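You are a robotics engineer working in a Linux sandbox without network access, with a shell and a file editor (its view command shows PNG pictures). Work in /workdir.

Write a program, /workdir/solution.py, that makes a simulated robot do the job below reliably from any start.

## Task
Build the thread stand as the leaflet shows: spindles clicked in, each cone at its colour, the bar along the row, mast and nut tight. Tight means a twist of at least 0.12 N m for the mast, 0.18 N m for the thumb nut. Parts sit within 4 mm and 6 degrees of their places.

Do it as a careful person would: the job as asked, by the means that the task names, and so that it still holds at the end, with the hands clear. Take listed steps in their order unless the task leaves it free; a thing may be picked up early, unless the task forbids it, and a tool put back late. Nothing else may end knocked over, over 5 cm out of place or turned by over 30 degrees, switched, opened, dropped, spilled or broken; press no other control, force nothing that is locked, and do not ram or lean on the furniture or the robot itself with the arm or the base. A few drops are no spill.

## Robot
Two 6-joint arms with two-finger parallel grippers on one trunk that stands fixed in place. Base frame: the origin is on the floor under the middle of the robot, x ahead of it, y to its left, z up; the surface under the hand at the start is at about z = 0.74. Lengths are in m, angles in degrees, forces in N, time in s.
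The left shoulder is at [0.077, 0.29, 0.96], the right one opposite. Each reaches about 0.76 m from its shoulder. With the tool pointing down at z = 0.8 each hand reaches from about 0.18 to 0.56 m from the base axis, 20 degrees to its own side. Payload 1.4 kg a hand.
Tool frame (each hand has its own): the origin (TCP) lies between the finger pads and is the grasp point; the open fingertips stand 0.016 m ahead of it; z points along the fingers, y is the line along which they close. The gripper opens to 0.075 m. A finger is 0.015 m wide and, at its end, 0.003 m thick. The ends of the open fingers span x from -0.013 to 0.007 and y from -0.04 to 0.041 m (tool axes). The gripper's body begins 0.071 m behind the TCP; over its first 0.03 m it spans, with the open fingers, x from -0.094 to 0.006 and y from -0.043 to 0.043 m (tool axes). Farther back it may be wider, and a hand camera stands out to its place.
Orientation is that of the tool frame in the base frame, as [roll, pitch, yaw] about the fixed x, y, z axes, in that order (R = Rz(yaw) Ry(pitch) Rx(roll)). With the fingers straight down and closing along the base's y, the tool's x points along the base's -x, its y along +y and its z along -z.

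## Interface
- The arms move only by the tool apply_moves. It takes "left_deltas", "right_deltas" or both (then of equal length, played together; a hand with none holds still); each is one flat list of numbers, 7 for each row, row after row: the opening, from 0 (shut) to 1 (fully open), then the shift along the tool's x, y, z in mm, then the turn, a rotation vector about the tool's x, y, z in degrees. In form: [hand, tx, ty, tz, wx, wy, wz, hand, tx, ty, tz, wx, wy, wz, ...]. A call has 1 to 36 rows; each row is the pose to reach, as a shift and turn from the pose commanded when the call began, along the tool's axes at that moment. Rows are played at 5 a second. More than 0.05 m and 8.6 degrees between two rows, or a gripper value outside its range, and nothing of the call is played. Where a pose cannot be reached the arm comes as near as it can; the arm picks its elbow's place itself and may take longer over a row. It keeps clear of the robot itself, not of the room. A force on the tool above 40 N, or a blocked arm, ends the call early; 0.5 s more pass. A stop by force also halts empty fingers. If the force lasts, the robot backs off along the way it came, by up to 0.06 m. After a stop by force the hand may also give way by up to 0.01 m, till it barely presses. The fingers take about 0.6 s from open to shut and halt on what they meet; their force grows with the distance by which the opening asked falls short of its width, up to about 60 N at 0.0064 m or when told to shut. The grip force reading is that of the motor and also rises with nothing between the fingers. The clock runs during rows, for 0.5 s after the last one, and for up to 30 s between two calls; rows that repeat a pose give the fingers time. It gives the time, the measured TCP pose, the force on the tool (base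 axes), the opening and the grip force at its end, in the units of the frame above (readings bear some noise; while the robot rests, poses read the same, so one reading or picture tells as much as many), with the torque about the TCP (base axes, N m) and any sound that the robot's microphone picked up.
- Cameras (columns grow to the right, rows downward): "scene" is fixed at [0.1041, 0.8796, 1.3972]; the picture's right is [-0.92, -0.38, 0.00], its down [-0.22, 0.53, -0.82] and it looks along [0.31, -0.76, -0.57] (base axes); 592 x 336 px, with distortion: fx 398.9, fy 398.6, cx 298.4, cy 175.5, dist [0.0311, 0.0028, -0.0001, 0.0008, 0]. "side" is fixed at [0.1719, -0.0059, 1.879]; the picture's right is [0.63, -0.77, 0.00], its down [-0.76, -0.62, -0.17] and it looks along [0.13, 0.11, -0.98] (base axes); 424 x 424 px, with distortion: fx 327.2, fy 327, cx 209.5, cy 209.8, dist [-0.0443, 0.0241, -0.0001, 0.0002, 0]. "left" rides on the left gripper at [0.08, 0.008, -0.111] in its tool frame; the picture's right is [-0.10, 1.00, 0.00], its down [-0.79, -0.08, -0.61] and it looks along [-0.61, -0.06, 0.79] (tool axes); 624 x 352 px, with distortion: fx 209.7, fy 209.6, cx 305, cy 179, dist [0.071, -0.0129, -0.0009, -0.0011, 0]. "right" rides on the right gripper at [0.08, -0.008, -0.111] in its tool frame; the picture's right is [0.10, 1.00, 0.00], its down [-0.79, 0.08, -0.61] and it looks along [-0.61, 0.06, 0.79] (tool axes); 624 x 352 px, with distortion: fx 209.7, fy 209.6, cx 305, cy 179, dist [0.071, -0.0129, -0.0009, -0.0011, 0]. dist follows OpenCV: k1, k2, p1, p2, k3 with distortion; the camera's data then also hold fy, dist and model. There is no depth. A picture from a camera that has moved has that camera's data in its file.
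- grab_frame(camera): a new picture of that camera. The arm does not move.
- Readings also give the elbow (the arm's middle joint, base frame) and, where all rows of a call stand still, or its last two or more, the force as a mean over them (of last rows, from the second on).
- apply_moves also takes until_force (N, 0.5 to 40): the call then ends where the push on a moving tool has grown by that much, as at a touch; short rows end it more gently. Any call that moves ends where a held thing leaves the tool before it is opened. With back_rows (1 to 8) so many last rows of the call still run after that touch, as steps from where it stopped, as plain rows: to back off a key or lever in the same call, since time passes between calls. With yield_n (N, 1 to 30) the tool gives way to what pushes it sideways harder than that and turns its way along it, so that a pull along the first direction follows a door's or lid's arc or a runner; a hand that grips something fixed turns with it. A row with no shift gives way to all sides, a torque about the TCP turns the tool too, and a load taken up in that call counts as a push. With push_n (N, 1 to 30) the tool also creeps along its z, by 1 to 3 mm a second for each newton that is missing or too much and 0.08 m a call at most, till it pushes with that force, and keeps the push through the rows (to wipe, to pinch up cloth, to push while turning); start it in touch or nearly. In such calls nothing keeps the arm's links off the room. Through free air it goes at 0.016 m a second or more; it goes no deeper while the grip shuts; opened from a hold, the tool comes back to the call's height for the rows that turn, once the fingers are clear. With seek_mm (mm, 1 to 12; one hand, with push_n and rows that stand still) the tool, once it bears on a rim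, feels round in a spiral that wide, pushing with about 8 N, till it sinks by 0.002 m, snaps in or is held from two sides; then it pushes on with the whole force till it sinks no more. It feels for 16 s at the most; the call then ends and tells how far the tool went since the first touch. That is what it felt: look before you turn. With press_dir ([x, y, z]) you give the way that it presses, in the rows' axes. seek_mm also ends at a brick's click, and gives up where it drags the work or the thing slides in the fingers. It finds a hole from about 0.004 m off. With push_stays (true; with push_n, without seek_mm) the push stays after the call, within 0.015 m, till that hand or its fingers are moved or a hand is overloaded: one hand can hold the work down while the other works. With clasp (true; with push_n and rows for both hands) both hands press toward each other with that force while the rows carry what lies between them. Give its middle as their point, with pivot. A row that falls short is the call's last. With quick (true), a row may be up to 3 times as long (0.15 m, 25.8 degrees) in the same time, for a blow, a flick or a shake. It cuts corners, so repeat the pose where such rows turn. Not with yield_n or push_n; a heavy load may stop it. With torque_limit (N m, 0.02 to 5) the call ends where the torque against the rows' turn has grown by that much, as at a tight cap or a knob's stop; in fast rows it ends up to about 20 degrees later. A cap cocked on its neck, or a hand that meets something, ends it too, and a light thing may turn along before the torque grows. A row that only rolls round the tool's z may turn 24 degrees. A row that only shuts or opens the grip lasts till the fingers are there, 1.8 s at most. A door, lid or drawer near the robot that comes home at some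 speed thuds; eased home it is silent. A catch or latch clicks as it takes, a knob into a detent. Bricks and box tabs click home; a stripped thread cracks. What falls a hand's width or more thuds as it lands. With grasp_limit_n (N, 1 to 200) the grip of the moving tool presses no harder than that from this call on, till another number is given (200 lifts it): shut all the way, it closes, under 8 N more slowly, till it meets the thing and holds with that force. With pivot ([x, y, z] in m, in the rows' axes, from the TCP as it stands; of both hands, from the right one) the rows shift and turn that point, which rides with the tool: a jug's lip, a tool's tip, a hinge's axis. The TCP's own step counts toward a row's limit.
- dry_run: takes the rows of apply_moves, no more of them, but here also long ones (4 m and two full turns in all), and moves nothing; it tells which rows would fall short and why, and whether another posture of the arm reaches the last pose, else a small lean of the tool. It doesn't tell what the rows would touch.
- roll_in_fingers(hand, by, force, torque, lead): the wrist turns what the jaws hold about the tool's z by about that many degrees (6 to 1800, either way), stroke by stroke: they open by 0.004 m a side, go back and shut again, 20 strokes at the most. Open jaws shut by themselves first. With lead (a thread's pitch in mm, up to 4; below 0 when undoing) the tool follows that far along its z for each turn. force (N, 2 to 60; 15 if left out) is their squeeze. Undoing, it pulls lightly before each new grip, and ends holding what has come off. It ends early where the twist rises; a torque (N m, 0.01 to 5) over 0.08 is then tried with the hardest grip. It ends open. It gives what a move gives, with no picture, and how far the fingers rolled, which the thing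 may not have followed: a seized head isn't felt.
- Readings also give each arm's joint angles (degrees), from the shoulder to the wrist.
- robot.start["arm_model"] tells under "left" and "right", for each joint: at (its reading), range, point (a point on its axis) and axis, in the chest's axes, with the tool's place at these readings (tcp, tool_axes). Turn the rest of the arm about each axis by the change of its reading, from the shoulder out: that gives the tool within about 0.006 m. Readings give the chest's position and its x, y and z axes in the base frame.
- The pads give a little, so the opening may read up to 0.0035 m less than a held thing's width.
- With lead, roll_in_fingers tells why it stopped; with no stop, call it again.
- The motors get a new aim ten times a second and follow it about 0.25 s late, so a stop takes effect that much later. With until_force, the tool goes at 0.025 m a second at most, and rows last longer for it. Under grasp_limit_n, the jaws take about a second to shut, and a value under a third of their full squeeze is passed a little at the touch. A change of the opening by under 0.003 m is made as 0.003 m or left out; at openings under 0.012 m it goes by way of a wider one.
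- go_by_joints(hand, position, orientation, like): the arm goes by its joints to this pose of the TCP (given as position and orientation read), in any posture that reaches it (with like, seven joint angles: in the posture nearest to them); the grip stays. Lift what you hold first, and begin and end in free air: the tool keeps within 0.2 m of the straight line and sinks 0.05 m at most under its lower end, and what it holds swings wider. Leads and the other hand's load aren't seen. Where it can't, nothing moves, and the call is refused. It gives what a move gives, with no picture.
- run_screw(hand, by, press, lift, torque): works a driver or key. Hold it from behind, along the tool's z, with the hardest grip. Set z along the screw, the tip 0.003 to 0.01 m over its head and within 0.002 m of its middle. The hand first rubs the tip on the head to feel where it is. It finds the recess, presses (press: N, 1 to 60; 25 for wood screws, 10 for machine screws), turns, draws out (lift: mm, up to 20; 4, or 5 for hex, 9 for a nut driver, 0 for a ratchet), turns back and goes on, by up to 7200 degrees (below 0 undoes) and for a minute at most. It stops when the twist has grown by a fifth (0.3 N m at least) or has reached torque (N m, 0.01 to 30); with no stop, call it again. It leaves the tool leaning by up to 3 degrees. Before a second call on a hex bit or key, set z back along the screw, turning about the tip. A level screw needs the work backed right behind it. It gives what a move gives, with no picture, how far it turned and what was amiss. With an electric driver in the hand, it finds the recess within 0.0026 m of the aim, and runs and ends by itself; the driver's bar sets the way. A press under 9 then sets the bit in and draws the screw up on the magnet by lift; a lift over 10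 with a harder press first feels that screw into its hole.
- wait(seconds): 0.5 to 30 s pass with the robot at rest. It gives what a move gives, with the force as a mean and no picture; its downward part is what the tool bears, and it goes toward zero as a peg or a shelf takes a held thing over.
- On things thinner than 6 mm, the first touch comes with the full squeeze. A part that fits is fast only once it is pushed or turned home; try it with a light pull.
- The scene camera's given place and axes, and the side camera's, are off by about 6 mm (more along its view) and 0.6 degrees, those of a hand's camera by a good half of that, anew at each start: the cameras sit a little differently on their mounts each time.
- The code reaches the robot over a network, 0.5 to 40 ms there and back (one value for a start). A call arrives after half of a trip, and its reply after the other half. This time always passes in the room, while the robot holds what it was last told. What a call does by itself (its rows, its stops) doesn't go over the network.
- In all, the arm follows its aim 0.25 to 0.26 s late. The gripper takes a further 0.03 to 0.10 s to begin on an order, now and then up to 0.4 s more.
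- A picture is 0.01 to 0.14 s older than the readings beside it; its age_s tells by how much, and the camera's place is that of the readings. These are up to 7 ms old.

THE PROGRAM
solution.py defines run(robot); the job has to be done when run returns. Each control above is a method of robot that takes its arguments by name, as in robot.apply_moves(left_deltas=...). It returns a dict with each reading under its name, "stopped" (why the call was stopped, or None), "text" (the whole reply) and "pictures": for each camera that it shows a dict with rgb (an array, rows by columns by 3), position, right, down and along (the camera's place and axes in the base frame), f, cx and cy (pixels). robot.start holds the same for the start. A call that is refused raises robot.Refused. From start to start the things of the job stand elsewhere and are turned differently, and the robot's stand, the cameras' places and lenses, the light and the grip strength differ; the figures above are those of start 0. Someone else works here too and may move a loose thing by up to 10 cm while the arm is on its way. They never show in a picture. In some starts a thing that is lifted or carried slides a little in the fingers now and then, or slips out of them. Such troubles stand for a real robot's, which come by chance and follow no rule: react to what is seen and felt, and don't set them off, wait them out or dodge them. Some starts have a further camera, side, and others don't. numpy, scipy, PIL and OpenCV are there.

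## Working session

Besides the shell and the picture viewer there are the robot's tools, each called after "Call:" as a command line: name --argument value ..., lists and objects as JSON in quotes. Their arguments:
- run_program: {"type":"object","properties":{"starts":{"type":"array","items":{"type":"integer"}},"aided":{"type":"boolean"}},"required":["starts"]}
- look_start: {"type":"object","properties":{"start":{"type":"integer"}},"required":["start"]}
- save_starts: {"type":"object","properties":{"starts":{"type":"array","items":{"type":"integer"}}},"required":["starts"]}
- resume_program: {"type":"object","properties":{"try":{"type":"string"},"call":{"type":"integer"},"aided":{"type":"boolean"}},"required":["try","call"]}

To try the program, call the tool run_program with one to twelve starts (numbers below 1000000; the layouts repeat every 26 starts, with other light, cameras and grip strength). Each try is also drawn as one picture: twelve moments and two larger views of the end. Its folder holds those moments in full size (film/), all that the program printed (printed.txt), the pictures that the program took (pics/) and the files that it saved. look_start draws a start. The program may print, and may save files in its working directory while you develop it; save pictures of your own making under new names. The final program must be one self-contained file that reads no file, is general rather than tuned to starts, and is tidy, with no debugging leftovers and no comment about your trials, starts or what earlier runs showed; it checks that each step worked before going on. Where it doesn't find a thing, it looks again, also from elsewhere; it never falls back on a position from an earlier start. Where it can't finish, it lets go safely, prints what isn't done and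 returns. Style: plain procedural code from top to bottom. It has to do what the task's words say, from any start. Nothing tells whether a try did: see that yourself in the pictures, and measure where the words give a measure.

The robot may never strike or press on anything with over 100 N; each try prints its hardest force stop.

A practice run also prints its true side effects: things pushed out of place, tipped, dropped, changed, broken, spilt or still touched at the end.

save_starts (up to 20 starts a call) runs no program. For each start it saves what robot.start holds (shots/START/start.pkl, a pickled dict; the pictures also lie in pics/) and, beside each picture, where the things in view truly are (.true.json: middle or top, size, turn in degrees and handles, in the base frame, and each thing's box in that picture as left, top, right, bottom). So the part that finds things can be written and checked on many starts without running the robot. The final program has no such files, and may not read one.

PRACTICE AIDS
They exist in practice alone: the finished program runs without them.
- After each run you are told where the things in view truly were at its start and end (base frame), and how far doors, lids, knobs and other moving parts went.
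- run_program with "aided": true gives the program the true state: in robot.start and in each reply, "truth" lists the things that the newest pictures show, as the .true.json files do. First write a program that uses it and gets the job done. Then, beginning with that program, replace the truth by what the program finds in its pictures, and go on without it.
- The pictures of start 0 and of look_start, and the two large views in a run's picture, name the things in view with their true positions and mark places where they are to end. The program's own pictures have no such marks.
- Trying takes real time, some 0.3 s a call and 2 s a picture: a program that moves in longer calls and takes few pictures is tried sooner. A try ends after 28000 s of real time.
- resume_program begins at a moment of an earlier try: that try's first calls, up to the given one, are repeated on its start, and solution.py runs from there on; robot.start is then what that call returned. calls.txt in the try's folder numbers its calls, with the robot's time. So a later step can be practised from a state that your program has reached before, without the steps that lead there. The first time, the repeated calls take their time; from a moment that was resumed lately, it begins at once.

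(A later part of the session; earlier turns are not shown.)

```bash
cd /workdir; cat src/f_find.py src/g_survey.py
```

```text
# ---------------------------------------------------------------- finding things on the table

CELL = 3 * MM
GRID = np.stack(np.meshgrid(np.arange(0.12, 0.82, CELL), np.arange(-0.66, 0.72, CELL), indexing='ij'), -1)
TABLE_COLOUR = np.array([0.78, 0.89, 1.0])
# Each paint's redness and yellowness, their spread, and its least and greatest brightness.
PAINTS = {'table': (-0.038, -0.06, 0.04, 0.5, 1.7), 'grey': (0.002, 0.014, 0.04, 0.56, 3), 'dark': (0, 0, 0.06, 0, 0.62),
          'wood': (0.095, 0.16, 0.07, 0.3, 3), 'brass': (0.085, 0.25, 0.1, 0.3, 3), 'yellow': (0.085, 0.33, 0.11, 0.4, 3),
          'orange': (0.28, 0.29, 0.13, 0.4, 3), 'teal': (-0.27, -0.11, 0.14, 0.2, 3), 'purple': (0.125, -0.14, 0.09, 0.2, 3)}


def disc(inner, outer):
    return lambda x, y: (np.hypot(x, y) >= inner) & (np.hypot(x, y) <= outer)


def oblong(length, width, hollow=None, at=(0, 0)):
    def covers(x, y):
        beyond = np.maximum(np.abs(x - at[0]) - length, np.abs(y - at[1]) - width)
        return (beyond <= 0) & (beyond >= -(hollow or np.inf))
    return covers


# What shows where a thing stands: paint, height, region (mm), and how much it counts, below 0 for its absence.
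STENCILS = {
    'base': [('grey', 12, oblong(172, 44), 1), ('grey', 12, oblong(200, 70, 14), -1)] + [
        (colour, 12, oblong(22, 10, at=(x, -39)), 1) for colour, x in zip(COLOURS, (-140, -56, 56, 140))],
    'rack': [('wood', 22, oblong(113, 28), 1), ('wood', 4, oblong(113, 28), 1), ('wood', 22, oblong(127, 42, 10), -1),
             ('free', 0, oblong(135, 50, 14), 1)],
    'bar': [('grey', 22, oblong(156, 7), 2), ('grey', 22, oblong(170, 22, 10), -2), ('free', 0, oblong(170, 40, 12), 1)],
    'leaflet': [('grey', 4, oblong(210, 25, at=(0, 25)), 1), ('free', 0, oblong(210, 15, at=(0, 15)), -1),
                ('free', 0, oblong(210, 12, at=(0, -12)), 1)],
    'dish': [('dark', 4, disc(0, 31), 1), ('dark', 4, disc(36, 44), -1), ('free', 0, disc(38, 48), 1)],
    'adapter': [('grey', 42, disc(4, 13), 1), ('grey', 22, disc(0, 14), 1), ('grey', 4, disc(0, 16), 1),
                ('free', 0, disc(0, 14), -1), ('free', 0, disc(26, 36), 3)],
    'cone': [('colour', 22, disc(0, 27), 1), ('colour', 90, disc(14, 24), 1), ('free', 0, disc(38, 50), 0.5)],
    'nut': [('brass', 12, disc(3, 11), 1), ('brass', 4, disc(0, 10), 1), ('free', 0, disc(18, 28), 2)]}
OBLONG = ('base', 'rack', 'bar', 'leaflet')


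def table_pixels(view, height):
    """Where the cells of the grid at a height lie in a picture, and how much that picture counts for each."""
    eye, axes, _ = frame(view.arm.camera, view.stances)
    seen = (np.dstack([GRID, np.full(GRID.shape[:2], TABLE + height * MM)]) - eye) @ axes
    pixels = project(view.arm, seen).astype(np.float32)
    half = view.stances[view.arm.name].width / 2
    hand = np.array([(x, side * (y + half), z) for side in (1, -1) for x, y, z in (
        (0.009, 0.007, 0.02), (0.009, 0.036, -0.058), (-0.09, 0.036, -0.058))])
    mask = np.ones(view.rgb.shape[:2], np.float32)
    corners = project(view.arm, (hand - view.arm.camera.place) @ view.arm.camera.R)
    cv2.fillConvexPoly(mask, cv2.convexHull(np.vstack([corners, corners + [0, 300]]).astype(np.int32)), 0)
    return pixels, cv2.remap(mask, pixels, None, cv2.INTER_NEAREST) * (seen[..., 2] > 0.05) / (seen ** 2).sum(2)


def balance(arm, views):
    """Sets a camera's gains so that the table gets its standard colour."""
    middle = (np.abs(GRID - [0.42, 0]) < [0.2, 0.45]).all(2)
    colours = []
    for view in views:
        pixels, weight = table_pixels(view, 0)
        colours.append(sample(view.rgb, pixels)[middle & (weight > 0)].astype(float))
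    colours = np.vstack(colours)
    hues = colours / (colours.sum(1, keepdims=True) + 1)
    arm.gain = TABLE_COLOUR / np.median(colours[np.abs(hues - np.median(hues, 0)).max(1) < 0.015], 0)


def likeness(image, paint):
    redness, yellowness, spread, darkest, brightest = PAINTS[paint]
    r, g, b = np.moveaxis(cv2.GaussianBlur(image, (0, 0), 0.6), 2, 0)
    total, bright = r + g + b + 0.15, np.maximum(np.maximum(r, g), b)
    off = (((r - g) / total - redness) ** 2 + (((r + g) / 2 - b) / total - yellowness) ** 2) / spread ** 2
    return (np.exp(-off * off) * np.clip(np.minimum(bright - darkest, brightest - bright) / 0.12 + 0.5, 0, 1)).astype(np.float32)


def chart(views):
    """Maps of the table, by paint and height, of how far the pictures agree that the paint is there."""
    wanted = {(paint, height) for stencil in STENCILS.values() for name, height, _, _ in stencil
              for paint in (COLOURS if name == 'colour' else [name]) if name != 'free'}
    heights = {height for _, height in wanted} | {0}
    sums = dict.fromkeys(wanted, 0)
    weights = dict.fromkeys(heights, 1.0)
    free = np.zeros(GRID.shape[:2])
    for view in views:
        image = image_of(view)
        paints = {paint: likeness(image, paint) for paint in PAINTS}
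        for height in heights:
            pixels, weight = table_pixels(view, height)
            weights[height] = weights[height] + weight
            for paint, _ in (key for key in wanted if key[1] == height):
                sums[paint, height] = sums[paint, height] + weight * sample(paints[paint], pixels)
            if height == 0:
                free = np.maximum(free, (weight > 0) * sample(paints['table'], pixels))
    return {('free', 0): free, **{key: total / weights[key[1]] for key, total in sums.items()}}


def match(maps, kind, colour=None):
    """For each cell, how well a thing of this kind fits there, and at which yaw."""
    reach, yaws = (74, np.arange(-135, -44, 3.0) * DEG) if kind in OBLONG else (17, np.zeros(1))
    x, y = np.mgrid[-reach:reach + 1, -reach:reach + 1] * CELL / MM
    scores = np.ones((len(yaws), *GRID.shape[:2]), np.float32)
    for score, yaw in zip(scores, yaws):
        for paint, height, region, weight in STENCILS[kind]:
            kernel = region(x * np.cos(yaw) + y * np.sin(yaw), y * np.cos(yaw) - x * np.sin(yaw)).astype(np.float32)
            share = cv2.filter2D(maps[colour if paint == 'colour' else paint, height].astype(np.float32), -1,
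                                 kernel / kernel.sum(), borderType=cv2.BORDER_CONSTANT)
            score *= np.clip(share if weight > 0 else 1 - share, 0.03, 1) ** abs(weight)
    return scores.max(0) ** (1 / len(STENCILS[kind])), yaws[scores.argmax(0)]


def spot(maps, kind, colour=None, count=1, known=()):
    """The best fitting things of a kind that do not stand where known ones do, each with its score."""
    scores, yaws = match(maps, kind, colour)
    cells = np.dstack([GRID, np.full(GRID.shape[:2], TABLE + 8 * MM)])
    found = []
    for thing in known:
        scores[gaps_to(thing, cells, np.array(0.0)) < 12 * MM] = 0
    for _ in range(count):
        best = np.unravel_index(scores.argmax(), scores.shape)
        thing = make_thing(kind, [*GRID[best], TABLE + (14 * MM if kind == 'bar' else 0)], turn(yaws[best] * UP), colour=colour)
        thing.score = scores[best]
        scores[np.linalg.norm(GRID - GRID[best], axis=2) < 0.04] = 0
        found.append(thing)
    return found


# ---------------------------------------------------------------- survey and calibration

FIXED = 1e-6
ON_TABLE = np.array([8 * MM, 8 * MM, FIXED, FIXED, FIXED, 2 * DEG])
# Tool x, y, z, yaw and pitch (degrees) from which the left hand surveys its side; the right one mirrors them.
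OUTLOOKS = np.array([(0.24, 0.47, 1.0, 0, 3), (0.32, 0.50, 0.99, -55, 22), (0.36, 0.30, 1.0, -10, 8),
                     (0.26, 0.24, 1.0, -5, 3), (0.26, 0.08, 1.02, -12, 12), (0.38, 0.10, 1.06, -25, 25),
                     (0.30, 0.0, 1.06, -75, 27), (0.30, 0.20, 0.98, 70, 14)])
WANTED = [('rack', None, 1), ('bar', None, 1), *(('cone', colour, 1) for colour in COLOURS), ('dish', None, 4),
          ('adapter', None, 4), ('nut', None, 1)]


def calibrate(views, reaches):
    """Fits joint offsets, camera mounts and the base's pose to these pictures; returns those that show the base."""
    base = world.base
    free = [(base.slack, [0.05, 0.05, FIXED, FIXED, FIXED, 6 * DEG]), (base.bias, 0.3)]
    sightings = [(view, [base]) for view in views]
    for arm in world.arms:
        free += [(arm.zero, 2.2 * DEG), (arm.shift, 10 * MM), (arm.camera.slack, [3.5 * MM] * 3 + [0.35 * DEG] * 3)]
        sightings += [(view, fingers_of(arm, view.stances[arm.name].width)) for view in views if view.arm is arm][:2]
    free += [(view.stances[view.arm.name].play, PLAY) for view in views]
    found = fit(sightings, free, reaches)
    return [view for view in views if support(found, base, view) > 0.4]


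def shows_base(view):
    return len(visible_edges(view, world.base, screens(view.arm, view.stances)).pixels) > 70


def find_base(views):
    """Finds the base plate in each arm's pictures and makes both arms agree on where it is."""
    world.base, anchors = None, []
    for arm in world.arms:
        own = [view for view in views if view.arm is arm]
        balance(arm, own)
        own.sort(key=lambda view: -table_pixels(view, 0)[1][(np.abs(GRID - [0.4, 0.04]) < [0.1, 0.25]).all(2)].clip(0, 1).sum())
        seen, view = max(((spot(chart([view]), 'base')[0], view) for view in own[:4]), key=lambda pair: pair[0].score)
        if seen.score < 0.15:
            raise Setback(f'the {arm.name} camera does not find the base')
        world.base = world.base or seen
        p, R, _ = frame(world.base)
        swing = yaw_of(R) - yaw_of(seen.R)
        foot = arm.point[0] + arm.shift
        arm.zero[0] += swing * arm.axis[0, 2]
        arm.shift += p - foot - turn(swing * UP) @ (seen.place - foot)
        anchors.append(view)
        calibrate(anchors, (12, 6, 5, 4, 3, 2))
    return calibrate([view for view in views if shows_base(view)], (26, 6, 4, 3, 2))


def level(thing):
    """Takes over a thing's fitted place and heading, with the thing standing upright at its old height."""
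    p, R, _ = frame(thing)
    put(thing, [p[0], p[1], thing.place[2]], turn(yaw_of(R) * UP))


def viewpoints(arm, target, distances, elevations, skews, margin):
    """The free postures with the target in the clear part of the picture, and the camera's place in each."""
    around, distance, elevation, skew, below = (values.ravel() for values in np.meshgrid(
        np.arange(0, 360, 15) * DEG, distances, np.array(elevations) * DEG, np.array(skews) * DEG, [14 * DEG, 25 * DEG]))
    eyes = target + distance[:, None] * np.c_[np.cos(elevation) * np.cos(around), np.cos(elevation) * np.sin(around),
                                              np.sin(elevation)]
    R = facing(around + np.pi + skew, 52.4 * DEG - elevation + below)
    q, ok = solve(arm, eyes - R @ arm.camera.place, R)
    ok &= wrist_is_safe(q) & (q > arm.low + 3 * DEG).all(1) & (q < arm.high - 3 * DEG).all(1)
    ok[ok] = clearance(arm, q[ok], WIDEST, arm.load) > margin
    return q[ok], eyes[ok]


def look_from(arm, postures):
    """Takes a picture from each of these postures that can be reached, and parks the arm."""
    views = []
    for q in postures:
        try:
            travel(arm, q)
        except Setback as setback:
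            print(f'a view is left out: {setback}')
            continue
        views.append(look(arm))
    park(arm)
    return views


def look_round(scatter):
    """Pictures of the whole table from above all that may stand on it."""
    for arm in sorted(world.arms, key=lambda arm: -abs(tool_pose(arm)[0][1])):
        park(arm)
    zone = make_thing('zone', [0.4, 0, TABLE])
    world.things.append(zone)
    views = []
    try:
        for arm in world.arms:
            side = np.sign(arm.point[0, 1])
            poses = OUTLOOKS + scatter * world.random.uniform(-1, 1, OUTLOOKS.shape) * [0.03, 0.06, 0, 15, 0]
            q, ok = solve(arm, poses[:, :3] * [1, side, 1], facing(poses[:, 3] * side * DEG, poses[:, 4] * DEG))
            views += look_from(arm, q[ok & (clearance(arm, q, WIDEST, arm.load) > 0.02)])
    finally:
        world.things = [thing for thing in world.things if thing is not zone]
    return views


def look_closely(arm, target, count):
    """Pictures of a place from postures that differ as much as they can."""
    q, _ = viewpoints(arm, target, [0.24, 0.3], [35, 50, 65], [0], 0.035)
    chosen = [arm.q]
    for _ in range(min(count, len(q))):
        chosen.append(q[np.linalg.norm(q[:, None] - chosen, axis=2).min(1).argmax()])
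    return look_from(arm, sorted(chosen[1:], key=lambda posture: posture[5]))


def refine(views, things):
    """Sharpens the places of things that stand on the table; returns how well the pictures bear each out."""
    sightings = [(view, things) for view in views]
    free = [(thing.slack, ON_TABLE) for thing in things] + [(view.stances[view.arm.name].play, PLAY) for view in views]
    found = fit(sightings, free, (5, 3, 2))
    for thing in things:
        level(thing)
    return [support(found, thing) for thing in things]


def fill_rack(views, rack, counts):
    """Finds out in which of the rack's holes the mast and the spindles stand."""
    holes = list(np.arange(-2, 3) * 45 * MM)
    for kind in ('mast', 'spindle'):
        rods = [make_thing(kind, [x, 0, 10 * MM], parent=rack) for x in holes] if counts[kind] else []
        for rod in rods:
            found = fit([(view, [rod]) for view in views], [(rod.slack, [1.5 * MM] * 3 + [0.5 * DEG] * 3)], (3, 2))
            rod.score = support(found, rod)
            rod.slack[:] = 0
        say(kind, 'in rack', np.array([rod.score for rod in rods]))  # DEV
        for rod in sorted(rods, key=lambda rod: -rod.score)[:counts[kind]]:
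            if rod.score > 0.4:
                world.things.append(rod)
                holes.remove(rod.place[0])


def is_placed(thing):
    return thing is not world.base and root_of(thing) is world.base


def take_stock(views):
    """Replaces what is known of the loose things by what these pictures show."""
    dev_snapshot('stock', views)  # DEV
    kept = [thing for thing in world.things if is_placed(thing) or thing.kind == 'rest' or any(thing is arm.load for arm in world.arms)]
    world.things = [world.base] + kept
    maps = chart(views)
    if refine(views, [world.base])[0] < 0.5:
        seen = spot(maps, 'base')[0]
        put(world.base, seen.place, seen.R)
        refine(views, [world.base])
    world.things += [leaflet for leaflet in spot(maps, 'leaflet') if leaflet.score > 0.6]
    loose = []
    for kind, colour, count in WANTED:
        count -= sum(thing.kind == kind and thing.colour == colour for thing in kept)
        loose += [thing for thing in spot(maps, kind, colour, count, world.things + loose) if thing.score > 0.55]
    world.things += loose
    for thing, borne in zip(loose, refine(views, loose)):
        say('  ', thing.kind, thing.colour, place_of(thing) * 1000, 'score %.2f borne %.2f' % (thing.score, borne))  # DEV
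        if borne < 0.3:
            world.things = [other for other in world.things if other is not thing]
        elif thing.kind == 'bar' and not things_of('rest'):
            world.things.append(make_thing('rest', [*thing.place[:2], TABLE], thing.R))
    for rack in things_of('rack'):
        fill_rack(views, rack, {'mast': 1 - len(things_of('mast')), 'spindle': 4 - len(things_of('spindle'))})


def first_survey(scatter):
    """Finds the base, calibrates both arms on it from afar and from close by, and finds all the parts."""
    world.things = [make_thing('zone', [0.4, 0, TABLE])]
    for arm in world.arms:
        arm.zero[:], arm.shift[:], arm.camera.slack[:] = 0, 0, 0
    views = look_round(scatter)
    world.things = []
    showing = calibrate(find_base(views), (3, 2, 1.5))
    take_stock(views)
    close = [view for arm in world.arms for view in look_closely(arm, place_of(world.base), 4)]
    showing = calibrate(showing + [view for view in close if shows_base(view)], (10, 4, 2.5, 1.5, 1.5))
    if min(sum(view.arm is arm for view in showing) for arm in world.arms) < 3:
        raise Setback('the base is not seen well enough to calibrate the arms')
    say('calibrated', len(showing), [(a.zero / DEG, a.shift * 1000, a.camera.slack[:3] * 1000) for a in world.arms])  # DEV
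    level(world.base)
    world.things = [thing for thing in world.things if thing.kind != 'rest']
    take_stock(views + close)
    world.calibrated = True
```

```bash
cd /workdir; cat src/h_plan.py src/j_run.py src/x_dev.py
```

```text
# ---------------------------------------------------------------- choosing arm, grip and heading


def handling(tip, width, hover, approach, rim, seat, release, dip, proof, pitches, force=200):
    return SimpleNamespace(tip=tip * MM, width=width * MM, hover=hover * MM, approach=approach * MM, rim=rim * MM,
                           seat=seat * MM, release=release * MM, dip=dip * MM, proof=proof * MM, force=force,
                           opening=min(WIDEST, (width + 20) * MM), pitches=np.arange(pitches[0], pitches[1] + 1, 5) * DEG)


# Height of the fingertips on the part and its width there; how far above the part and above its rim the hand starts
# to look; heights of its foot over the table at the rim, on its seat and where it may be let go; how far it is dipped
# past the rim, and how far it has to go to count as entered; the fingers' pitches.
PARTS = {'mast': handling(190, 21, 50, 30, 29.5, 17.5, 17.5, 7.5, 3.8, (5, 60)),
         'spindle': handling(69, 7, 70, 40, 29.5, 17, 17, 9, 4.5, (5, 60)),
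         'dish': handling(6.5, 20, 90, 40, 115, 33.5, 70, 15, 10, (-25, 60)),
         'adapter': handling(22, 31, 90, 40, 115, 48, 80, 15, 10, (-25, 60)),
         'cone': handling(75, 54, 70, 50, 91, 37.5, 37.5, 12, 6, (-20, 60), force=15),
         'bar': handling(2.5, 18, 80, 22, 247, 228.5, 228.5, 12, 7, (10, 45)),
         'nut': handling(5, 24, 90, 25, 247, 236.5, 240, 5, 1.5, (-25, 60))}
RODS = ('mast', 'spindle')
THREADED = ('mast', 'nut')
PAD = np.array([-1.5, 0, 9]) * MM
TURNS = np.arange(-110, 111, 10) * DEG
NO_WAY = 50.0


def make_grip(kind, arm, pitch, lean=0.0, draw=0.0):
    return SimpleNamespace(kind=kind, arm=arm, pitch=pitch, lean=lean, draw=draw, opening=PARTS[kind].opening + 1.2 * abs(draw),
                           cost=(pitch / (25 * DEG) - 1) ** 2 + abs(draw) / (8 * MM))


def upright(grip):
    return make_grip(grip.kind, grip.arm, grip.pitch)


def grips(kind):
    """The ways to take a part. To stay off the robot's body, the hand may lean aside and draw the bar over as it shuts."""
    slants = [(0, 0)] + [(13 * DEG * side, draw * MM * side) for side in (1, -1) for draw in (7, 14)] * (kind == 'bar')
    return [make_grip(kind, arm, pitch, *slant) for arm in world.arms for pitch in PARTS[kind].pitches for slant in slants]


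def planned_hold(kind, pitch, lean=0.0):
    """A part's foot and axes in the tool's axes when it is gripped upright with the fingers at this pitch."""
    R = turn([-lean, 0, 0]) @ facing(0, pitch)
    height = PARTS[kind].tip - 17 * MM * abs(lean) - (FINGER_EDGE[1:3] * [1, 0, 1] @ R[2]).min()
    return -R.T @ [-R[0] @ PAD, (height - 4 * MM) * np.tan(lean), height], R.T


def hold_of(part):
    (p, R, _), (p_tool, R_tool, _) = frame(part), frame(part.parent)
    return R_tool.T @ (p - p_tool), R_tool.T @ R


def tool_for(hold, foot, yaw, offset=np.zeros(3)):
    """The tool pose that has a held part upright with this heading, at an offset from a foot along its own axes."""
    heading = turn(np.ravel(yaw)[:, None] * UP).reshape(np.shape(yaw) + (3, 3))
    R = heading @ hold[1].T
    return foot + apply(heading, offset) - R @ hold[0], R


def way_in(grip, rise):
    """The offset from which the hand comes down on a part."""
    return np.multiply.outer(rise, [np.tan(max(-grip.pitch, 0)), np.tan(grip.lean), 1]) + [0, grip.draw, 0]


def above(rises):
    return np.multiply.outer(rises, UP)


def column_costs(arm, hold, foot, yaws, offsets, width, ignore=()):
    """For each heading, how awkward it is to move the hand through these offsets from a foot."""
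    q, ok = solve(arm, *tool_for(hold, foot, yaws[:, None], offsets))
    room = np.minimum(q - arm.low, arm.high - q).min((1, 2))
    ok = (ok & wrist_is_safe(q)).all(1) & (room > 2 * DEG)
    costs = np.full(len(yaws), np.inf)
    if ok.any():
        gaps = clearance(arm, q[ok].reshape(-1, 6), width, ignore=ignore, mind_other=False).reshape(-1, len(offsets)).min(1)
        costs[ok] = np.where(gaps < 2.5 * MM, np.inf, 5 * np.clip(1 - gaps / 0.016, 0, 1) ** 2 + (5 * DEG / room[ok]) ** 2
                             + (np.abs(q[ok, :, 4] - 90 * DEG).max(1) / (70 * DEG)) ** 2
                             + (np.abs(q[ok, :, 5]).max(1) / (130 * DEG)) ** 2 + (25 * DEG / q[ok, :, 2].min(1)) ** 2)
    return costs


def headings(arm, kind, foot, row):
    """The headings that a part may be handled with; the bar has to lie along its row."""
    return yaw_of(frame(row)[1]) + np.array([0, np.pi]) if kind == 'bar' else bearing(arm, foot) + TURNS


def best(costs, yaws):
    return costs.min(), yaws[costs.argmin()]


def room_for(part, feet, yaws):
    """How far a part would be from all other things if it stood on each of these feet."""
    own = LOAD_BEADS[part.kind]
    centres = feet[:, None] + own[:, :3] @ turn(-above(yaws))
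    return np.min([gaps_to(thing, centres, own[:, 3]).min(1) for thing in world.things if thing is not part], 0)


def picking(part, grip, spot=None):
    """The cost and the heading of the best way to take a part with this grip, where it is or at another spot."""
    grip = grip if spot is None else upright(grip)
    foot = place_of(spot or part)
    yaws = headings(grip.arm, part.kind, foot, spot or part)
    way = way_in(grip, [0, 0.025, 0.05, PARTS[part.kind].hover])
    costs = column_costs(grip.arm, planned_hold(part.kind, grip.pitch, grip.lean), foot, yaws, way, grip.opening + 4 * MM,
                         [part] + things_of('rest') * (part.kind == 'bar' and spot is None))
    if way[:, :2].any():
        for offset in way[2:]:
            costs[room_for(part, foot + turn(above(yaws)) @ offset, yaws) < 3 * MM] = np.inf
    return best(costs, yaws)


def on_base(seat, height):
    p, R, _ = frame(world.base)
    return p + R @ (seat + height * UP)


def clockwise_runs(costs):
    """For each heading, over how many further headings the hand can turn clockwise."""
    runs = np.zeros(len(costs), int)
    for k in range(1, len(costs)):
        runs[k] = runs[k - 1] + 1 if np.isfinite(costs[k] + costs[k - 1]) else 0
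    return runs


def placing(arm, kind, hold, seat):
    """The cost and the heading of the best way to bring a held part down to its seat."""
    data, foot = PARTS[kind], on_base(seat, 0)
    yaws = headings(arm, kind, foot, world.base)
    heights = np.linspace(data.release, data.rim + data.approach, 5)
    costs = column_costs(arm, hold, foot, yaws, above(heights), data.width + 16 * MM)
    if kind in THREADED:
        runs = clockwise_runs(column_costs(arm, hold, foot, yaws, above([data.rim - 8 * MM, data.rim + 0.02]), data.opening))
        costs += np.where(runs >= 6, 0.3 * np.clip(10 - runs, 0, 4), np.inf)
    elif data.release > data.seat:
        costs += np.isinf(column_costs(arm, hold, foot, yaws, above([data.seat + 5 * MM]), data.width + 16 * MM))
    return best(costs, yaws)


def picking_costs(part, spot=None):
    return np.array([picking(part, grip, spot)[0] + grip.cost for grip in grips(part.kind)])


def placing_costs(kind, seat):
    return np.array([np.inf if grip.lean else placing(grip.arm, kind, planned_hold(kind, grip.pitch), seat)[0]
                     for grip in grips(kind)])


def stack_at(seat):
    return [thing for thing in world.things if thing.parent is world.base and abs(thing.place[0] - seat[0]) < 0.01]


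def open_seats(kind):
    return [seat for seat in ([MIDDLE] if kind in ('mast', 'bar', 'nut') else SEATS)
            if all(thing.kind != kind for thing in stack_at(seat))]


def belongs(part, seat):
    return part.colour is None or SEATS[COLOURS.index(part.colour), 0] == seat[0]


def free_spots(part):
    """Places on the table with room for a part, the middle ones first."""
    x, y, yaws = (values.ravel() for values in np.meshgrid(
        np.arange(0.24, 0.6, 0.05), np.arange(-0.4, 0.46, 0.05), np.array([0, 45, 90, 135] if part.kind == 'bar' else [0]) * DEG))
    feet = np.c_[x, y, np.full(len(x), TABLE)]
    ok = (room_for(part, feet, yaws) > 0.03) & (x - np.abs(np.cos(yaws)) * LOAD_BEADS[part.kind][-1, 0] > 0.2)
    return [make_thing(part.kind, feet[k], turn(yaws[k] * UP)) for k in np.argsort(np.hypot(x - 0.36, y)) if ok[k]]


def plan_relay(part, taking, bringing):
    """The grip and the free spot by which a part gets to where it can be taken to its seat."""
    options = []
    for spot in free_spots(part)[:40] * int(taking.min() < NO_WAY):
        standing = picking_costs(part, spot)
        cost = (taking + standing).min() + (standing + bringing).min()
        if cost < NO_WAY:
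            options.append((cost, grips(part.kind)[(taking + standing).argmin()], spot))
        if len(options) == 6:
            break
    return min(options, key=lambda option: option[0])[1:] if options else None


def plan_next(kind):
    """Which part to take next, with which grip, for which seat, and where to set it down on the way, if need be."""
    dev_snapshot('plan', kind)  # DEV
    parts, seats = [part for part in things_of(kind) if not is_placed(part)], open_seats(kind)
    if not parts:
        raise Setback(f'no {kind} is in sight')
    taking, bringing = [picking_costs(part) for part in parts], [placing_costs(kind, seat) for seat in seats]
    costs = np.array([[min((a + b).min(), NO_WAY) if belongs(part, seat) else 10 * NO_WAY
                       for seat, b in zip(seats, bringing)] for part, a in zip(parts, taking)])
    for i, j in sorted(zip(*linear_sum_assignment(costs)), key=lambda pair: (abs(seats[pair[1]][0]), costs[pair])):
        say('plan', kind, place_of(parts[i]) * 1000, seats[j][0], 'cost %.1f' % costs[i, j])  # DEV
        if costs[i, j] < NO_WAY:
            return parts[i], grips(kind)[(taking[i] + bringing[j]).argmin()], seats[j], None
        if belongs(parts[i], seats[j]) and kind not in RODS:
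            relay = plan_relay(parts[i], taking[i], bringing[j])
            if relay:
                return parts[i], relay[0], seats[j], relay[1]
    raise Setback(f'no {kind} can be brought to its seat')


def plan_bar_ahead(bar):
    """The grip and the spot to which to move the bar now, if the cones would leave no room to take it later."""
    taking, bringing = picking_costs(bar), placing_costs('bar', MIDDLE)
    present = world.things
    world.things = present + [make_thing('cone', seat + PARTS['cone'].seat * UP, parent=world.base) for seat in SEATS]
    relay = plan_relay(bar, taking, bringing) if (picking_costs(bar) + bringing).min() > 7 else None
    world.things = present
    return relay


# ---------------------------------------------------------------- the job

ORDER = ['mast', 'spindle', 'dish', 'adapter', 'cone', 'bar', 'nut']
PATIENCE = 20


def held_part():
    return world.arms[0].load or world.arms[1].load


def back_off(arm):
    """Frees a hand after a setback and lifts it clear; a part that is still in the fingers stays there."""
    part = arm.load
    if part and not has_hold(arm, part.kind):
        world.things, arm.load = [thing for thing in world.things if thing is not part], None
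    if arm.load and arm.load.entered:
        return
    if not arm.load and arm.opening == 0:
        set_fingers(arm, min(WIDEST, max(arm.width, PARTS[part.kind].width if part else 0) + 16 * MM))
    for _ in range(7):
        p, R = tool_pose(arm)
        if clearance(arm, arm.q[None], arm.width, arm.load, mind_other=False)[0] > 0.016 or not solve(arm, p + 0.02 * UP, R, arm.q)[1]:
            break
        rise(arm, 0.02)


def recover(setback):
    for arm in world.arms:
        back_off(arm)
    part = held_part()
    if world.calibrated and not (part and (part.entered or isinstance(setback, Miss))):
        take_stock(look_round(1))


def advance(kind):
    """Does the next thing that the parts of a kind need."""
    dev_snapshot('advance', kind)  # DEV
    part = held_part()
    loose = [thing for thing in things_of(kind) if is_placed(thing) and not thing.home]
    if loose:
        return tighten(loose[0]) if kind in THREADED else check_seated(world.arms[0], loose[0])
    if not part:
        bar = things_of('bar') if kind == 'cone' and len(open_seats(kind)) == 4 else []
        relay = plan_bar_ahead(bar[0]) if bar else None
        part, grip, seat, spot = (bar[0], relay[0], MIDDLE, relay[1]) if relay else plan_next(kind)
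        part.seat, part.spot, part.tries = seat, spot, 0
        take(part, grip)
    part.tries += 1
    if part.spot or (part.tries > 3 and not part.entered and part.kind not in RODS):
        set_down(part, part.spot or part.origin)
    else:
        assemble(part, part.seat)


def undone():
    return [kind for kind in ORDER if open_seats(kind) or not all(thing.home for thing in things_of(kind))]


def stand_clear():
    """Lets go of what is still held, where it is safe, and takes both hands away."""
    part = held_part()
    if part and part.entered:
        withdraw(part, part.seat)
    elif part:
        set_down(part, part.origin)
    for arm in world.arms:
        park(arm)


def set_up(robot):
    world.robot, world.heard, world.random = robot, [], np.random.default_rng(0)
    world.arms = make_arm('left'), make_arm('right')
    world.trunk, world.base = make_thing('trunk', [0, 0, TABLE]), None
    world.things, world.calibrated = [], False
    for arm in world.arms:
        mount_camera(arm)


def run(robot):
    set_up(robot)
    dev_resume(robot)  # DEV
    setback, setbacks = None, 0
    while undone() and setbacks < PATIENCE:
        try:
            if setback:
                recover(setback)
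            setback = None
            if not world.calibrated:
                first_survey(min(setbacks, 1))
            advance(undone()[0])
        except (Setback, robot.Refused) as trouble:
            print(f'{undone()[0]}: {trouble}')
            setback, setbacks = trouble, setbacks + 1
            if setbacks > DEV.patience: return  # DEV
    for _ in range(3):
        try:
            for arm in world.arms * bool(setback):
                back_off(arm)
            stand_clear()
            break
        except (Setback, robot.Refused) as trouble:
            print(f'clearing the hands: {trouble}')
            setback = trouble
    print('not done: ' + ', '.join(undone()) if undone() else 'the thread stand is built')


import pickle, time, traceback, io, builtins, weakref, os, zlib
np.set_printoptions(precision=2, suppress=True, linewidth=220)
TEXT, PICS = [], {}
DEV = SimpleNamespace(on=True, echo=False, patience=6, pics=0, resume=None)


class Snap(pickle.Pickler):
    def persistent_id(self, obj):
        e = PICS.get(id(obj))
        if e and e[1]() is obj: return e[0]
        if obj is world.robot: return 'robot'


def dev_snapshot(tag, *what):
    if DEV.on:
        f = io.BytesIO(); Snap(f).dump((world, what))
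        with open('log.pkl', 'ab') as o: pickle.dump((tag, getattr(world, 'calls', 0), f.getvalue()), o)


def dev_resume(robot):
    pass


def flush():
    say('cpu', time.process_time())


def dev_reply(r):
    world.calls = getattr(world, 'calls', 0) + 1
    t = ' | '.join(l for l in r['text'].split('\n') if not l.startswith(('left_', 'right_', 'chest', 'clock')) and 'joints allow' not in l)
    if DEV.on:
        with open('moves.pkl', 'ab') as o: pickle.dump((world.calls, [(a.aim, a.q, a.wrench, a.width, a.lag.copy()) for a in world.arms]), o)
    if r['stopped'] or 'reach' in t or 'heard' in t:
        say('!!', t[:200])


def dev_look(view, reply):
    world.calls = view.call = getattr(world, 'calls', 0) + 1
    view.truth = reply.get('truth')
    PICS[id(view.rgb)] = (DEV.pics, weakref.ref(view.rgb)); DEV.pics += 1
    if view.truth and DEV.on:
        with open('truth.pkl', 'ab') as o: pickle.dump((world.calls, view.truth), o)


def say(*a):
    line = '%4d %6.1f ' % (getattr(world, 'calls', 0), getattr(world, 'clock', 0)) + ' '.join(str(x) for x in a)
    if DEV.on:
        with open('log.txt', 'a') as o: o.write(line + '\n')
    if DEV.echo: builtins.print(line)


def print(*a):
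    say('PRINT', *a)
```

```bash
cd /workdir; cat src/i_steps.py
```

```text
# ---------------------------------------------------------------- taking and setting down

# Doubts about a pose, along and about the thing's own axes.
STANDING = np.array([8 * MM, 8 * MM, 3 * MM, 0.4 * DEG, 0.4 * DEG, 3 * DEG])
SEATED = np.array([0.4 * MM, 0.4 * MM, 0.7 * MM, 0.35 * DEG, 0.35 * DEG, 2 * DEG])
SETTLING = np.array([0.7 * MM, 0.7 * MM, 4 * MM, 1.5 * DEG, 1.5 * DEG, 4 * DEG])
HELD = np.array([2 * MM, 0.4 * MM, 1.3 * MM, 0.6 * DEG, 2 * DEG, 0.7 * DEG])


def doubt_of(thing):
    if thing.parent is None:
        return STANDING
    if not hasattr(thing.parent, 'kind'):
        return HELD
    return SEATED if thing.home or thing.kind in RODS else SETTLING


def measure(arm, views, things, reach=9):
    """Fits things to pictures, with the arm where it is read now; returns how well the newest ones bear out the last."""
    newest = [view for view in views if view.stances[arm.name] is arm.stance]
    sightings = [(view, [thing for thing in things if thing is not arm.load or view.stances[arm.name] is arm.stance])
                 for view in views]
    free = [(thing.slack, doubt_of(thing)) for thing in things] + [(thing.bias, 0.3) for thing in things]
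    free += [(view.stances[view.arm.name].play, PLAY * (1 if view.arm is arm else 5)) for view in views
             if view.stances[view.arm.name] is not arm.stance]
    found = fit(sightings, free, (reach, 4, 2.5, 1.5, 1.5))
    say('   borne', ' '.join('%s %s' % (t.kind, '/'.join('%.2f' % support(found, t, v) for v in newest)) for t in things))  # DEV
    borne = [max(support(found, thing, view) for view in newest) for thing in things]
    first = things[0]
    if first.parent is None and (np.hypot(*first.slack[:2]) > 0.018 or borne[0] < 0.35 and in_sight(found, first, newest)):
        raise Setback(f'the {first.kind} is not where it was')
    return borne[-1]


def carriers_of(part):
    """What a part stands on, from the table up."""
    if part.parent is world.base:
        return [world.base] + [thing for thing in stack_at(part.place) if thing is not part]
    return [part.parent] if part.parent else []


def sight(arm, part, views, reach=9):
    """Adds a picture to the views and locates a standing part in them."""
    views.append(look(arm))
    if measure(arm, views[-3:], carriers_of(part) + [part], reach) < 0.3:
        raise Setback(f'the {part.kind} is not where it was')


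def upright_foot(part):
    """Where a part's foot would be if it stood upright under the place that is gripped."""
    p, R, _ = frame(part)
    return p + (R[:, 2] - UP) * PARTS[part.kind].tip


def row_heading(kind, row, yaw):
    """A heading, turned into line with a row where the part has to lie along it."""
    return yaw + (yaw_of(frame(row)[1]) - yaw + np.pi / 2) % np.pi - np.pi / 2 if kind == 'bar' else yaw


def go_to(arm, place, R, opening=None):
    q, ok = solve(arm, place, R)
    if not ok:
        raise Setback(f'the place is beyond the reach of the {arm.name} arm')
    park(other_arm(arm))
    travel(arm, q, opening)


def reach_for(part, grip, yaw, hover):
    """Brings the open fingers round a part, correcting by sight on the way down."""
    arm, hold, views = grip.arm, planned_hold(part.kind, grip.pitch, grip.lean), []

    def goal(rise):
        return tool_for(hold, upright_foot(part), row_heading(part.kind, part, yaw), way_in(grip, rise))

    go_to(arm, *goal(hover), grip.opening)
    sight(arm, part, views, 18)
    say('  at hover', (tool_pose(arm)[0] - goal(hover)[0]) * 1000)  # DEV
    slide(arm, *goal(0.03))
    sight(arm, part, views)
    say('  at 30', (tool_pose(arm)[0] - goal(0.03)[0]) * 1000)  # DEV
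    for _ in range(3):
        settle_at(arm, *goal(0.0), step=4 * MM)
        sight(arm, part, views)
        say('  at 0', (tool_pose(arm)[0] - goal(0.0)[0]) * 1000, root_of(part).slack[:3] * 1000)  # DEV
        if np.linalg.norm(tool_pose(arm)[0] - goal(0.0)[0]) < 1.8 * MM:
            break
    return views


def has_hold(arm, kind):
    return abs(arm.width + 0.7 * MM - PARTS[kind].width) < 4 * MM


def grasp(arm, kind):
    set_fingers(arm, 0, PARTS[kind].force)
    if not has_hold(arm, kind):
        set_fingers(arm, PARTS[kind].opening)
        raise Setback(f'the fingers did not close on the {kind}')


def attach(part, arm):
    """From now on the part rides with the tool, lined up between the pads."""
    (p, R, _), (p_tool, R_tool, _) = frame(part), frame(arm)
    tip, across = PARTS[part.kind].tip, np.array([0.0, 1.0, 0.0])
    axis = unit(R_tool.T @ R[:, 2] * (1 - across))
    part.origin = make_thing(part.kind, p, R)
    part.parent, part.R = arm, np.array([np.cross(across, axis), across, axis]).T
    part.place = R_tool.T @ (p + R[:, 2] * tip - p_tool) * (1 - across) - axis * tip
    part.pivot, part.slack[:] = (tip + 5 * MM) * UP, 0
    arm.load = part


def take(part, grip):
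    """Lifts a part and measures how it sits in the fingers."""
    arm, yaw = grip.arm, picking(part, grip)[1]
    say('TAKE', part.kind, part.colour, arm.name, 'pitch %.0f lean %.0f draw %.0f yaw %.0f' % (grip.pitch / DEG, grip.lean / DEG, grip.draw * 1000, yaw / DEG))  # DEV
    reach_for(part, grip, yaw, PARTS[part.kind].hover)
    grasp(arm, part.kind)
    carriers = carriers_of(part)
    attach(part, arm)
    for thing in carriers:
        level(thing)
    p, R = tool_pose(arm)
    slide(arm, p + turn(yaw * UP) @ (way_in(grip, PARTS[part.kind].hover) - way_in(grip, 0.0)), R)
    if not has_hold(arm, part.kind) or measure(arm, [look(arm)], [part], 14) < 0.3:
        raise Setback(f'the {part.kind} did not come along')
    say('  held', arm.width, part.slack[:3] * 1000, part.slack[3:] / DEG)  # DEV


def let_go(part, place, R, parent=None):
    """Opens the fingers, and notes where the part is expected to be."""
    arm = part.parent
    set_fingers(arm, min(WIDEST, PARTS[part.kind].width + 14 * MM))
    put(part, place, R, parent)
    part.pivot, arm.load = np.zeros(3), None


def rise(arm, height):
    p, R = tool_pose(arm)
    slide(arm, p + height * UP, R)


def set_down(part, spot):
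    """Sets the held part down on a spot, feeling for the ground."""
    arm, data, hold, foot = part.parent, PARTS[part.kind], hold_of(part), place_of(spot)
    say('SET DOWN', part.kind, foot * 1000)  # DEV
    yaws = headings(arm, part.kind, foot, spot)
    cost, yaw = best(column_costs(arm, hold, foot, yaws, above([0.003, 0.025, 0.05, data.hover]), data.width + 16 * MM), yaws)
    if np.isinf(cost):
        raise Setback(f'there is no room to set the {part.kind} down')
    go_to(arm, *tool_for(hold, foot + data.hover * UP, yaw))
    settle_at(arm, *tool_for(hold, foot + 0.018 * UP, yaw))
    slide(arm, *tool_for(hold, foot - 6 * MM * UP, yaw), step=2 * MM, free=False)
    say('  down', (place_of(part) - foot) * 1000, arm.wrench)  # DEV
    let_go(part, foot, turn(yaw * UP))
    rise(arm, data.hover)


# ---------------------------------------------------------------- putting parts on their seats

GAP = 3.5 * MM
# Offsets along and across the heading that are tried till a part goes in.
SEARCH = np.array([(0, 0), (0, 0), (1.4, 0), (-1.4, 0), (0, 1.3), (0, -1.3), (2.8, 0), (-2.8, 0)]) * MM
STEERING = [1, 3, 4]
TIGHT = {'mast': 0.12, 'nut': 0.18}


def on_axis(seat, height):
    """The point at a height over the table on the axis of a seat, or of the rod that stands in it."""
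    if not stack_at(seat):
        return on_base(seat, height)
    rod = next(thing for thing in stack_at(seat) if thing.kind in RODS)
    p, R, _ = frame(rod)
    return p + R[:, 2] * (height - rod.place[2])


def post_watcher(part, seat):
    """Takes the other hand to where its camera sees the seat from the side; returns the arms that can look."""
    arm, rim = part.parent, on_axis(seat, PARTS[part.kind].rim)
    watcher = other_arm(arm)
    q, eyes = viewpoints(watcher, rim, [0.2, 0.25, 0.32, 0.4], [15, 28, 42], [-30, 0, 30], 0.03)
    sights = eyes - rim
    merit = np.linalg.norm(np.cross(unit(sights), unit(place_of(arm.camera) - rim)), axis=1) ** 2 / np.linalg.norm(sights, axis=1)
    merit *= np.abs(np.cross(unit(sights), frame(part)[1][:, 0])[:, 2]) + 0.5
    blockers = [blocker for blocker in screens(watcher, stances_now())
                if not any(blocker[0] is thing for thing in [part] + stack_at(seat))]
    points = rim + above([0.002, 0.012, 0.024])
    clear = [k for k in np.argsort(-merit)[:80] if not hidden(points, eyes[k], blockers).any()]
    for k in clear[:3]:
        try:
            travel(watcher, q[k], WIDEST)
            say('  watcher', sights[k] * 1000, 'merit %.1f' % merit[k], len(q))  # DEV
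            return [arm, watcher]
        except Setback as setback:
            print(f'a view is left out: {setback}')
    return [arm]


def observe(part, seat, lookers, earlier):
    """Measures the held part and its seat; returns the way from the part's foot to the rim."""
    arm = part.parent
    views = [look(looker) for looker in lookers]
    borne = measure(arm, earlier + views, [world.base] + stack_at(seat) + [part], 9 if earlier else 16)
    if borne < 0.3 or not has_hold(arm, part.kind):
        raise Setback(f'the {part.kind} is not seen in the fingers')
    earlier += views[:1] * (not earlier)
    return on_axis(seat, PARTS[part.kind].rim) - place_of(part)


def foot_motions(part):
    """How the held part's foot moves with the shoulder and with the two wrist joints."""
    arm = part.parent
    _, _, axes, points = chain(arm, arm.q + arm.zero)
    return jacobian(place_of(part) - arm.shift, axes, points)[:3, STEERING]


def line_up(part, seat, yaw, offset, lookers, earlier):
    """Steers the part's foot to just over the rim, so that the shoulder alone can lower it in; returns the gap."""
    arm = part.parent
    for count in range(7):
        way = observe(part, seat, lookers, earlier) + turn(yaw * UP)[:, :2] @ offset
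        motions = foot_motions(part)
        slope = motions[:, 0] / motions[2, 0]
        miss, gap = np.linalg.norm(way - slope * way[2]), -way[2]
        heading = row_heading(part.kind, world.base, yaw)
        askew = turn_between(frame(part)[1], turn(heading * UP))[:3 if part.kind == 'bar' else 2]
        say('  way', way * 1000, 'miss %.2f' % (miss * 1000), 'askew', askew / DEG, 'hold', part.slack[:3] * 1000, part.slack[3:] / DEG)  # DEV
        if gap > 0.014 or miss > 4.5 * MM or (np.linalg.norm(askew) > 1.6 * DEG and count < 3):
            slide(arm, *tool_for(hold_of(part), place_of(part) + way + 9 * MM * slope, heading), step=4 * MM)
        elif miss > (0.5 + 0.1 * count) * MM * (3 if part.kind == 'cone' else 1) or gap < 1 * MM or gap > 10 * MM:
            change = np.zeros(6)
            change[STEERING] = np.linalg.solve(motions, way + GAP * slope)
            nudge(arm, change)
        else:
            return gap
    raise Miss(f'the {part.kind} cannot be lined up')


def dip(part, gap):
    """Lowers the part to the rim by the shoulder alone, and from there straight down."""
    arm, change = part.parent, np.zeros(6)
    change[1] = -(gap + MM) / foot_motions(part)[2, 0]
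    goal = tool_pose(arm)[0][2] - gap - PARTS[part.kind].dip
    glide(arm, arm.q + np.linspace(0, 1, 6)[1:, None] * change, free=False)
    p, R = tool_pose(arm)
    slide(arm, p + (goal - p[2]) * UP, R, step=1.5 * MM, free=False)


def insert(part, seat):
    """Brings the held part to its seat and gets it started there."""
    arm, data, earlier = part.parent, PARTS[part.kind], []
    level(world.base)
    cost, yaw = placing(arm, part.kind, hold_of(part), seat)
    say('ASSEMBLE', part.kind, seat[0], 'yaw %.0f cost %.1f' % (yaw / DEG, cost))  # DEV
    if np.isinf(cost):
        raise Setback(f'the {part.kind} cannot be brought to its seat in this hold')
    go_to(arm, *tool_for(hold_of(part), on_axis(seat, data.rim + data.approach), yaw))
    lookers = post_watcher(part, seat)
    for _ in SEARCH:
        offset, part.dips = SEARCH[part.dips % len(SEARCH)], part.dips + 1
        dip(part, line_up(part, seat, yaw, offset, lookers, earlier))
        way = observe(part, seat, lookers, earlier)
        say('  DIPPED', part.kind, offset * 1000, way * 1000, arm.wrench[:3])  # DEV
        if way[2] > data.proof and np.hypot(*way[:2]) < (8 if part.kind == 'cone' else 3.5) * MM:
            part.entered, part.yaw = True, row_heading(part.kind, world.base, yaw)
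            world.heard.clear()
            return
        rise(arm, max(way[2], 0) + 9 * MM)
    raise Miss(f'the {part.kind} does not go in')


def height_of(part):
    return place_of(part)[2] - place_of(world.base)[2]


def lower(part, seat, height):
    """Lowers the part along its seat's axis in short stages, till it is at a height or is held up."""
    arm, now = part.parent, height_of(part)
    for stage in np.linspace(now, height, int(abs(now - height) / 0.025) + 2)[1:]:
        slide(arm, *tool_for(hold_of(part), on_axis(seat, stage), part.yaw), step=3 * MM, free=False)
        say('  lowered to %.1f' % (stage * 1000), (place_of(part) - on_axis(seat, stage)) * 1000, arm.wrench[:3])  # DEV
        if height_of(part) - stage > 5 * MM:
            break


def lowest_release(part, seat):
    """How far down the hand has room to take a part that slides along a spindle."""
    arm, data = part.parent, PARTS[part.kind]
    heights = np.linspace(data.release, data.seat, 8)
    q, ok = solve(arm, *tool_for(hold_of(part), on_axis(seat, 0) + above(heights), part.yaw))
    ok &= clearance(arm, q, data.width + 16 * MM) > 3 * MM
    return heights[max(np.cumprod(ok).sum() - 1, 0)]


def press_in(arm):
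    """Pushes a spindle down harder and harder till it clicks."""
    q = arm.q
    for force in (14, 21, 27, 32, 37, 42):
        if world.heard:
            break
        play(arm, [at_ease(arm, q) + yield_under(arm, q, -force * UP)] * 4)
        say('  press', force, arm.wrench, world.heard)  # DEV
    glide(arm, np.linspace(arm.q, q, 4)[1:], free=False)
    return bool(world.heard)


def withstands_pull(arm):
    """Pulls lightly at the held part and feels whether it stays where it is."""
    q, (p, R) = arm.q, tool_pose(arm)
    slide(arm, p + 10 * MM * UP, R, step=2 * MM, free=False)
    firm = tool_pose(arm)[0][2] - p[2] < 5 * MM
    say('  pull', (tool_pose(arm)[0] - p) * 1000, arm.wrench[:3])  # DEV
    if firm:
        glide(arm, np.linspace(arm.q, q, 4)[1:], free=False)
    return firm


def swing(arm, hold, foot, first, last, **how):
    """Takes the hand round a part's axis from one heading to another."""
    follow(arm, *tool_for(hold, foot, np.linspace(first, last, int(abs(last - first) / (6 * DEG)) + 2)[1:]), **how)


def start_thread(part, seat):
    """Turns the held part clockwise under a light push, as far as the hand has room."""
    arm, hold, foot = part.parent, hold_of(part), on_axis(seat, height_of(part))
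    yaws = part.yaw - np.arange(12) * 10 * DEG
    costs = column_costs(arm, hold, foot, yaws, above([0, 0.025]), PARTS[part.kind].opening)
    part.yaw = yaws[np.cumprod(np.isfinite(costs[1:])).sum()]
    swing(arm, hold, foot, yaws[0], part.yaw, force=-3 * UP, free=False)
    play(arm, [at_ease(arm, arm.q)])
    say('  first stroke %.0f' % ((yaws[0] - part.yaw) / DEG), (place_of(part) - foot) * 1000, arm.wrench)  # DEV


def fasten(part, seat):
    """Takes an entered part as far as it goes in this grip; returns whether it may be let go."""
    arm, data = part.parent, PARTS[part.kind]
    park(other_arm(arm))
    if part.kind in THREADED:
        start_thread(part, seat)
        return withstands_pull(arm)
    if part.kind == 'spindle':
        lower(part, seat, data.seat + 1.5 * MM)
        return press_in(arm) or withstands_pull(arm)
    release = lowest_release(part, seat)
    lower(part, seat, release - 1.5 * MM)
    return height_of(part) < max(release + 5 * MM, data.rim - 0.03)


def withdraw(part, seat):
    """Leaves the part on its seat and lifts the hand clear."""
    arm, data = part.parent, PARTS[part.kind]
    clear = data.rim + data.approach - height_of(part)
    height = (data.seat + height_of(part)) / 2 if part.kind in THREADED else data.seat
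    let_go(part, on_base(seat, height), frame(world.base)[1], world.base)
    rise(arm, clear)


def check_seated(arm, part):
    """Looks whether a part sits where it belongs, if need be from elsewhere; if not, it counts as lost."""
    part.place[2] = PARTS[part.kind].seat
    for again in (False, True):
        part.slack[:] = 0
        views = look_closely(arm, place_of(part), 2) if again else []
        views.append(look(arm))
        borne = measure(arm, views, carriers_of(part) + [part], 12)
        say('  SEATED', part.kind, part.slack[:3] * 1000, part.slack[3:] / DEG)  # DEV
        level(world.base)
        if borne > 0.3 and np.abs(part.slack[:3]).max() < 3.5 * MM and np.abs(part.slack[3:]).max() < 5 * DEG:
            part.home, part.slack[:] = True, 0
            return
    world.things = [thing for thing in world.things if thing is not part]
    raise Setback(f'the {part.kind} is not on its seat')


def assemble(part, seat):
    """Brings the held part to its seat and leaves it there."""
    arm = part.parent
    if not part.entered:
        insert(part, seat)
    if not fasten(part, seat):
        part.entered = False
        rise(arm, PARTS[part.kind].rim + 0.02 - height_of(part))
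        raise Miss(f'the {part.kind} has not taken hold')
    withdraw(part, seat)
    if part.kind not in THREADED:
        check_seated(arm, part)


def plan_strokes(part):
    """The grip, and the first and last heading, of the longest easy strokes round a threaded part."""
    options = []
    for grip in grips(part.kind):
        yaws = bearing(grip.arm, place_of(part)) + TURNS
        costs = column_costs(grip.arm, planned_hold(part.kind, grip.pitch), on_base(MIDDLE, PARTS[part.kind].seat), yaws,
                             above([0.001, 0.02, 0.045]), grip.opening, [part])
        options += [(costs[first - span:first + 1].max() + grip.cost / 2 - 0.3 * span, grip, yaws[first], yaws[first - span])
                    for span in range(4, 15) for first in range(span, len(yaws))]
    cost, *plan = min(options, key=lambda option: option[0])
    if np.isinf(cost):
        raise Setback(f'there is no room to turn the {part.kind}')
    return plan


def tighten(part):
    """Screws a part down stroke by stroke, till it has twice resisted the hardest grip."""
    level(world.base)
    grip, first, last = plan_strokes(part)
    arm, hold = grip.arm, planned_hold(part.kind, grip.pitch)
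    say('TIGHTEN', part.kind, arm.name, 'pitch %.0f from %.0f to %.0f' % (grip.pitch / DEG, first / DEG, last / DEG))  # DEV
    views, resisted = reach_for(part, grip, first, 0.04), 0
    for _ in range(int(10 * 2 * np.pi / (first - last))):
        grasp(arm, part.kind)
        swing(arm, hold, upright_foot(part), first, last, free=False)
        twist = arm.wrench[5]
        say('  stroke', arm.wrench, arm.width, 'z %.1f' % (part.slack[2] * 1000), world.heard)  # DEV
        resisted = resisted + 1 if twist > TIGHT[part.kind] + 0.04 else 0
        set_fingers(arm, PARTS[part.kind].width + 16 * MM)
        if resisted == 2:
            rise(arm, 0.035)
            return check_seated(arm, part)
        swing(arm, hold, upright_foot(part), last, first)
        sight(arm, part, views)
        settle_at(arm, *tool_for(hold, upright_foot(part), first), tolerance=1.8 * MM)
    raise Setback(f'the {part.kind} does not get tight')
```

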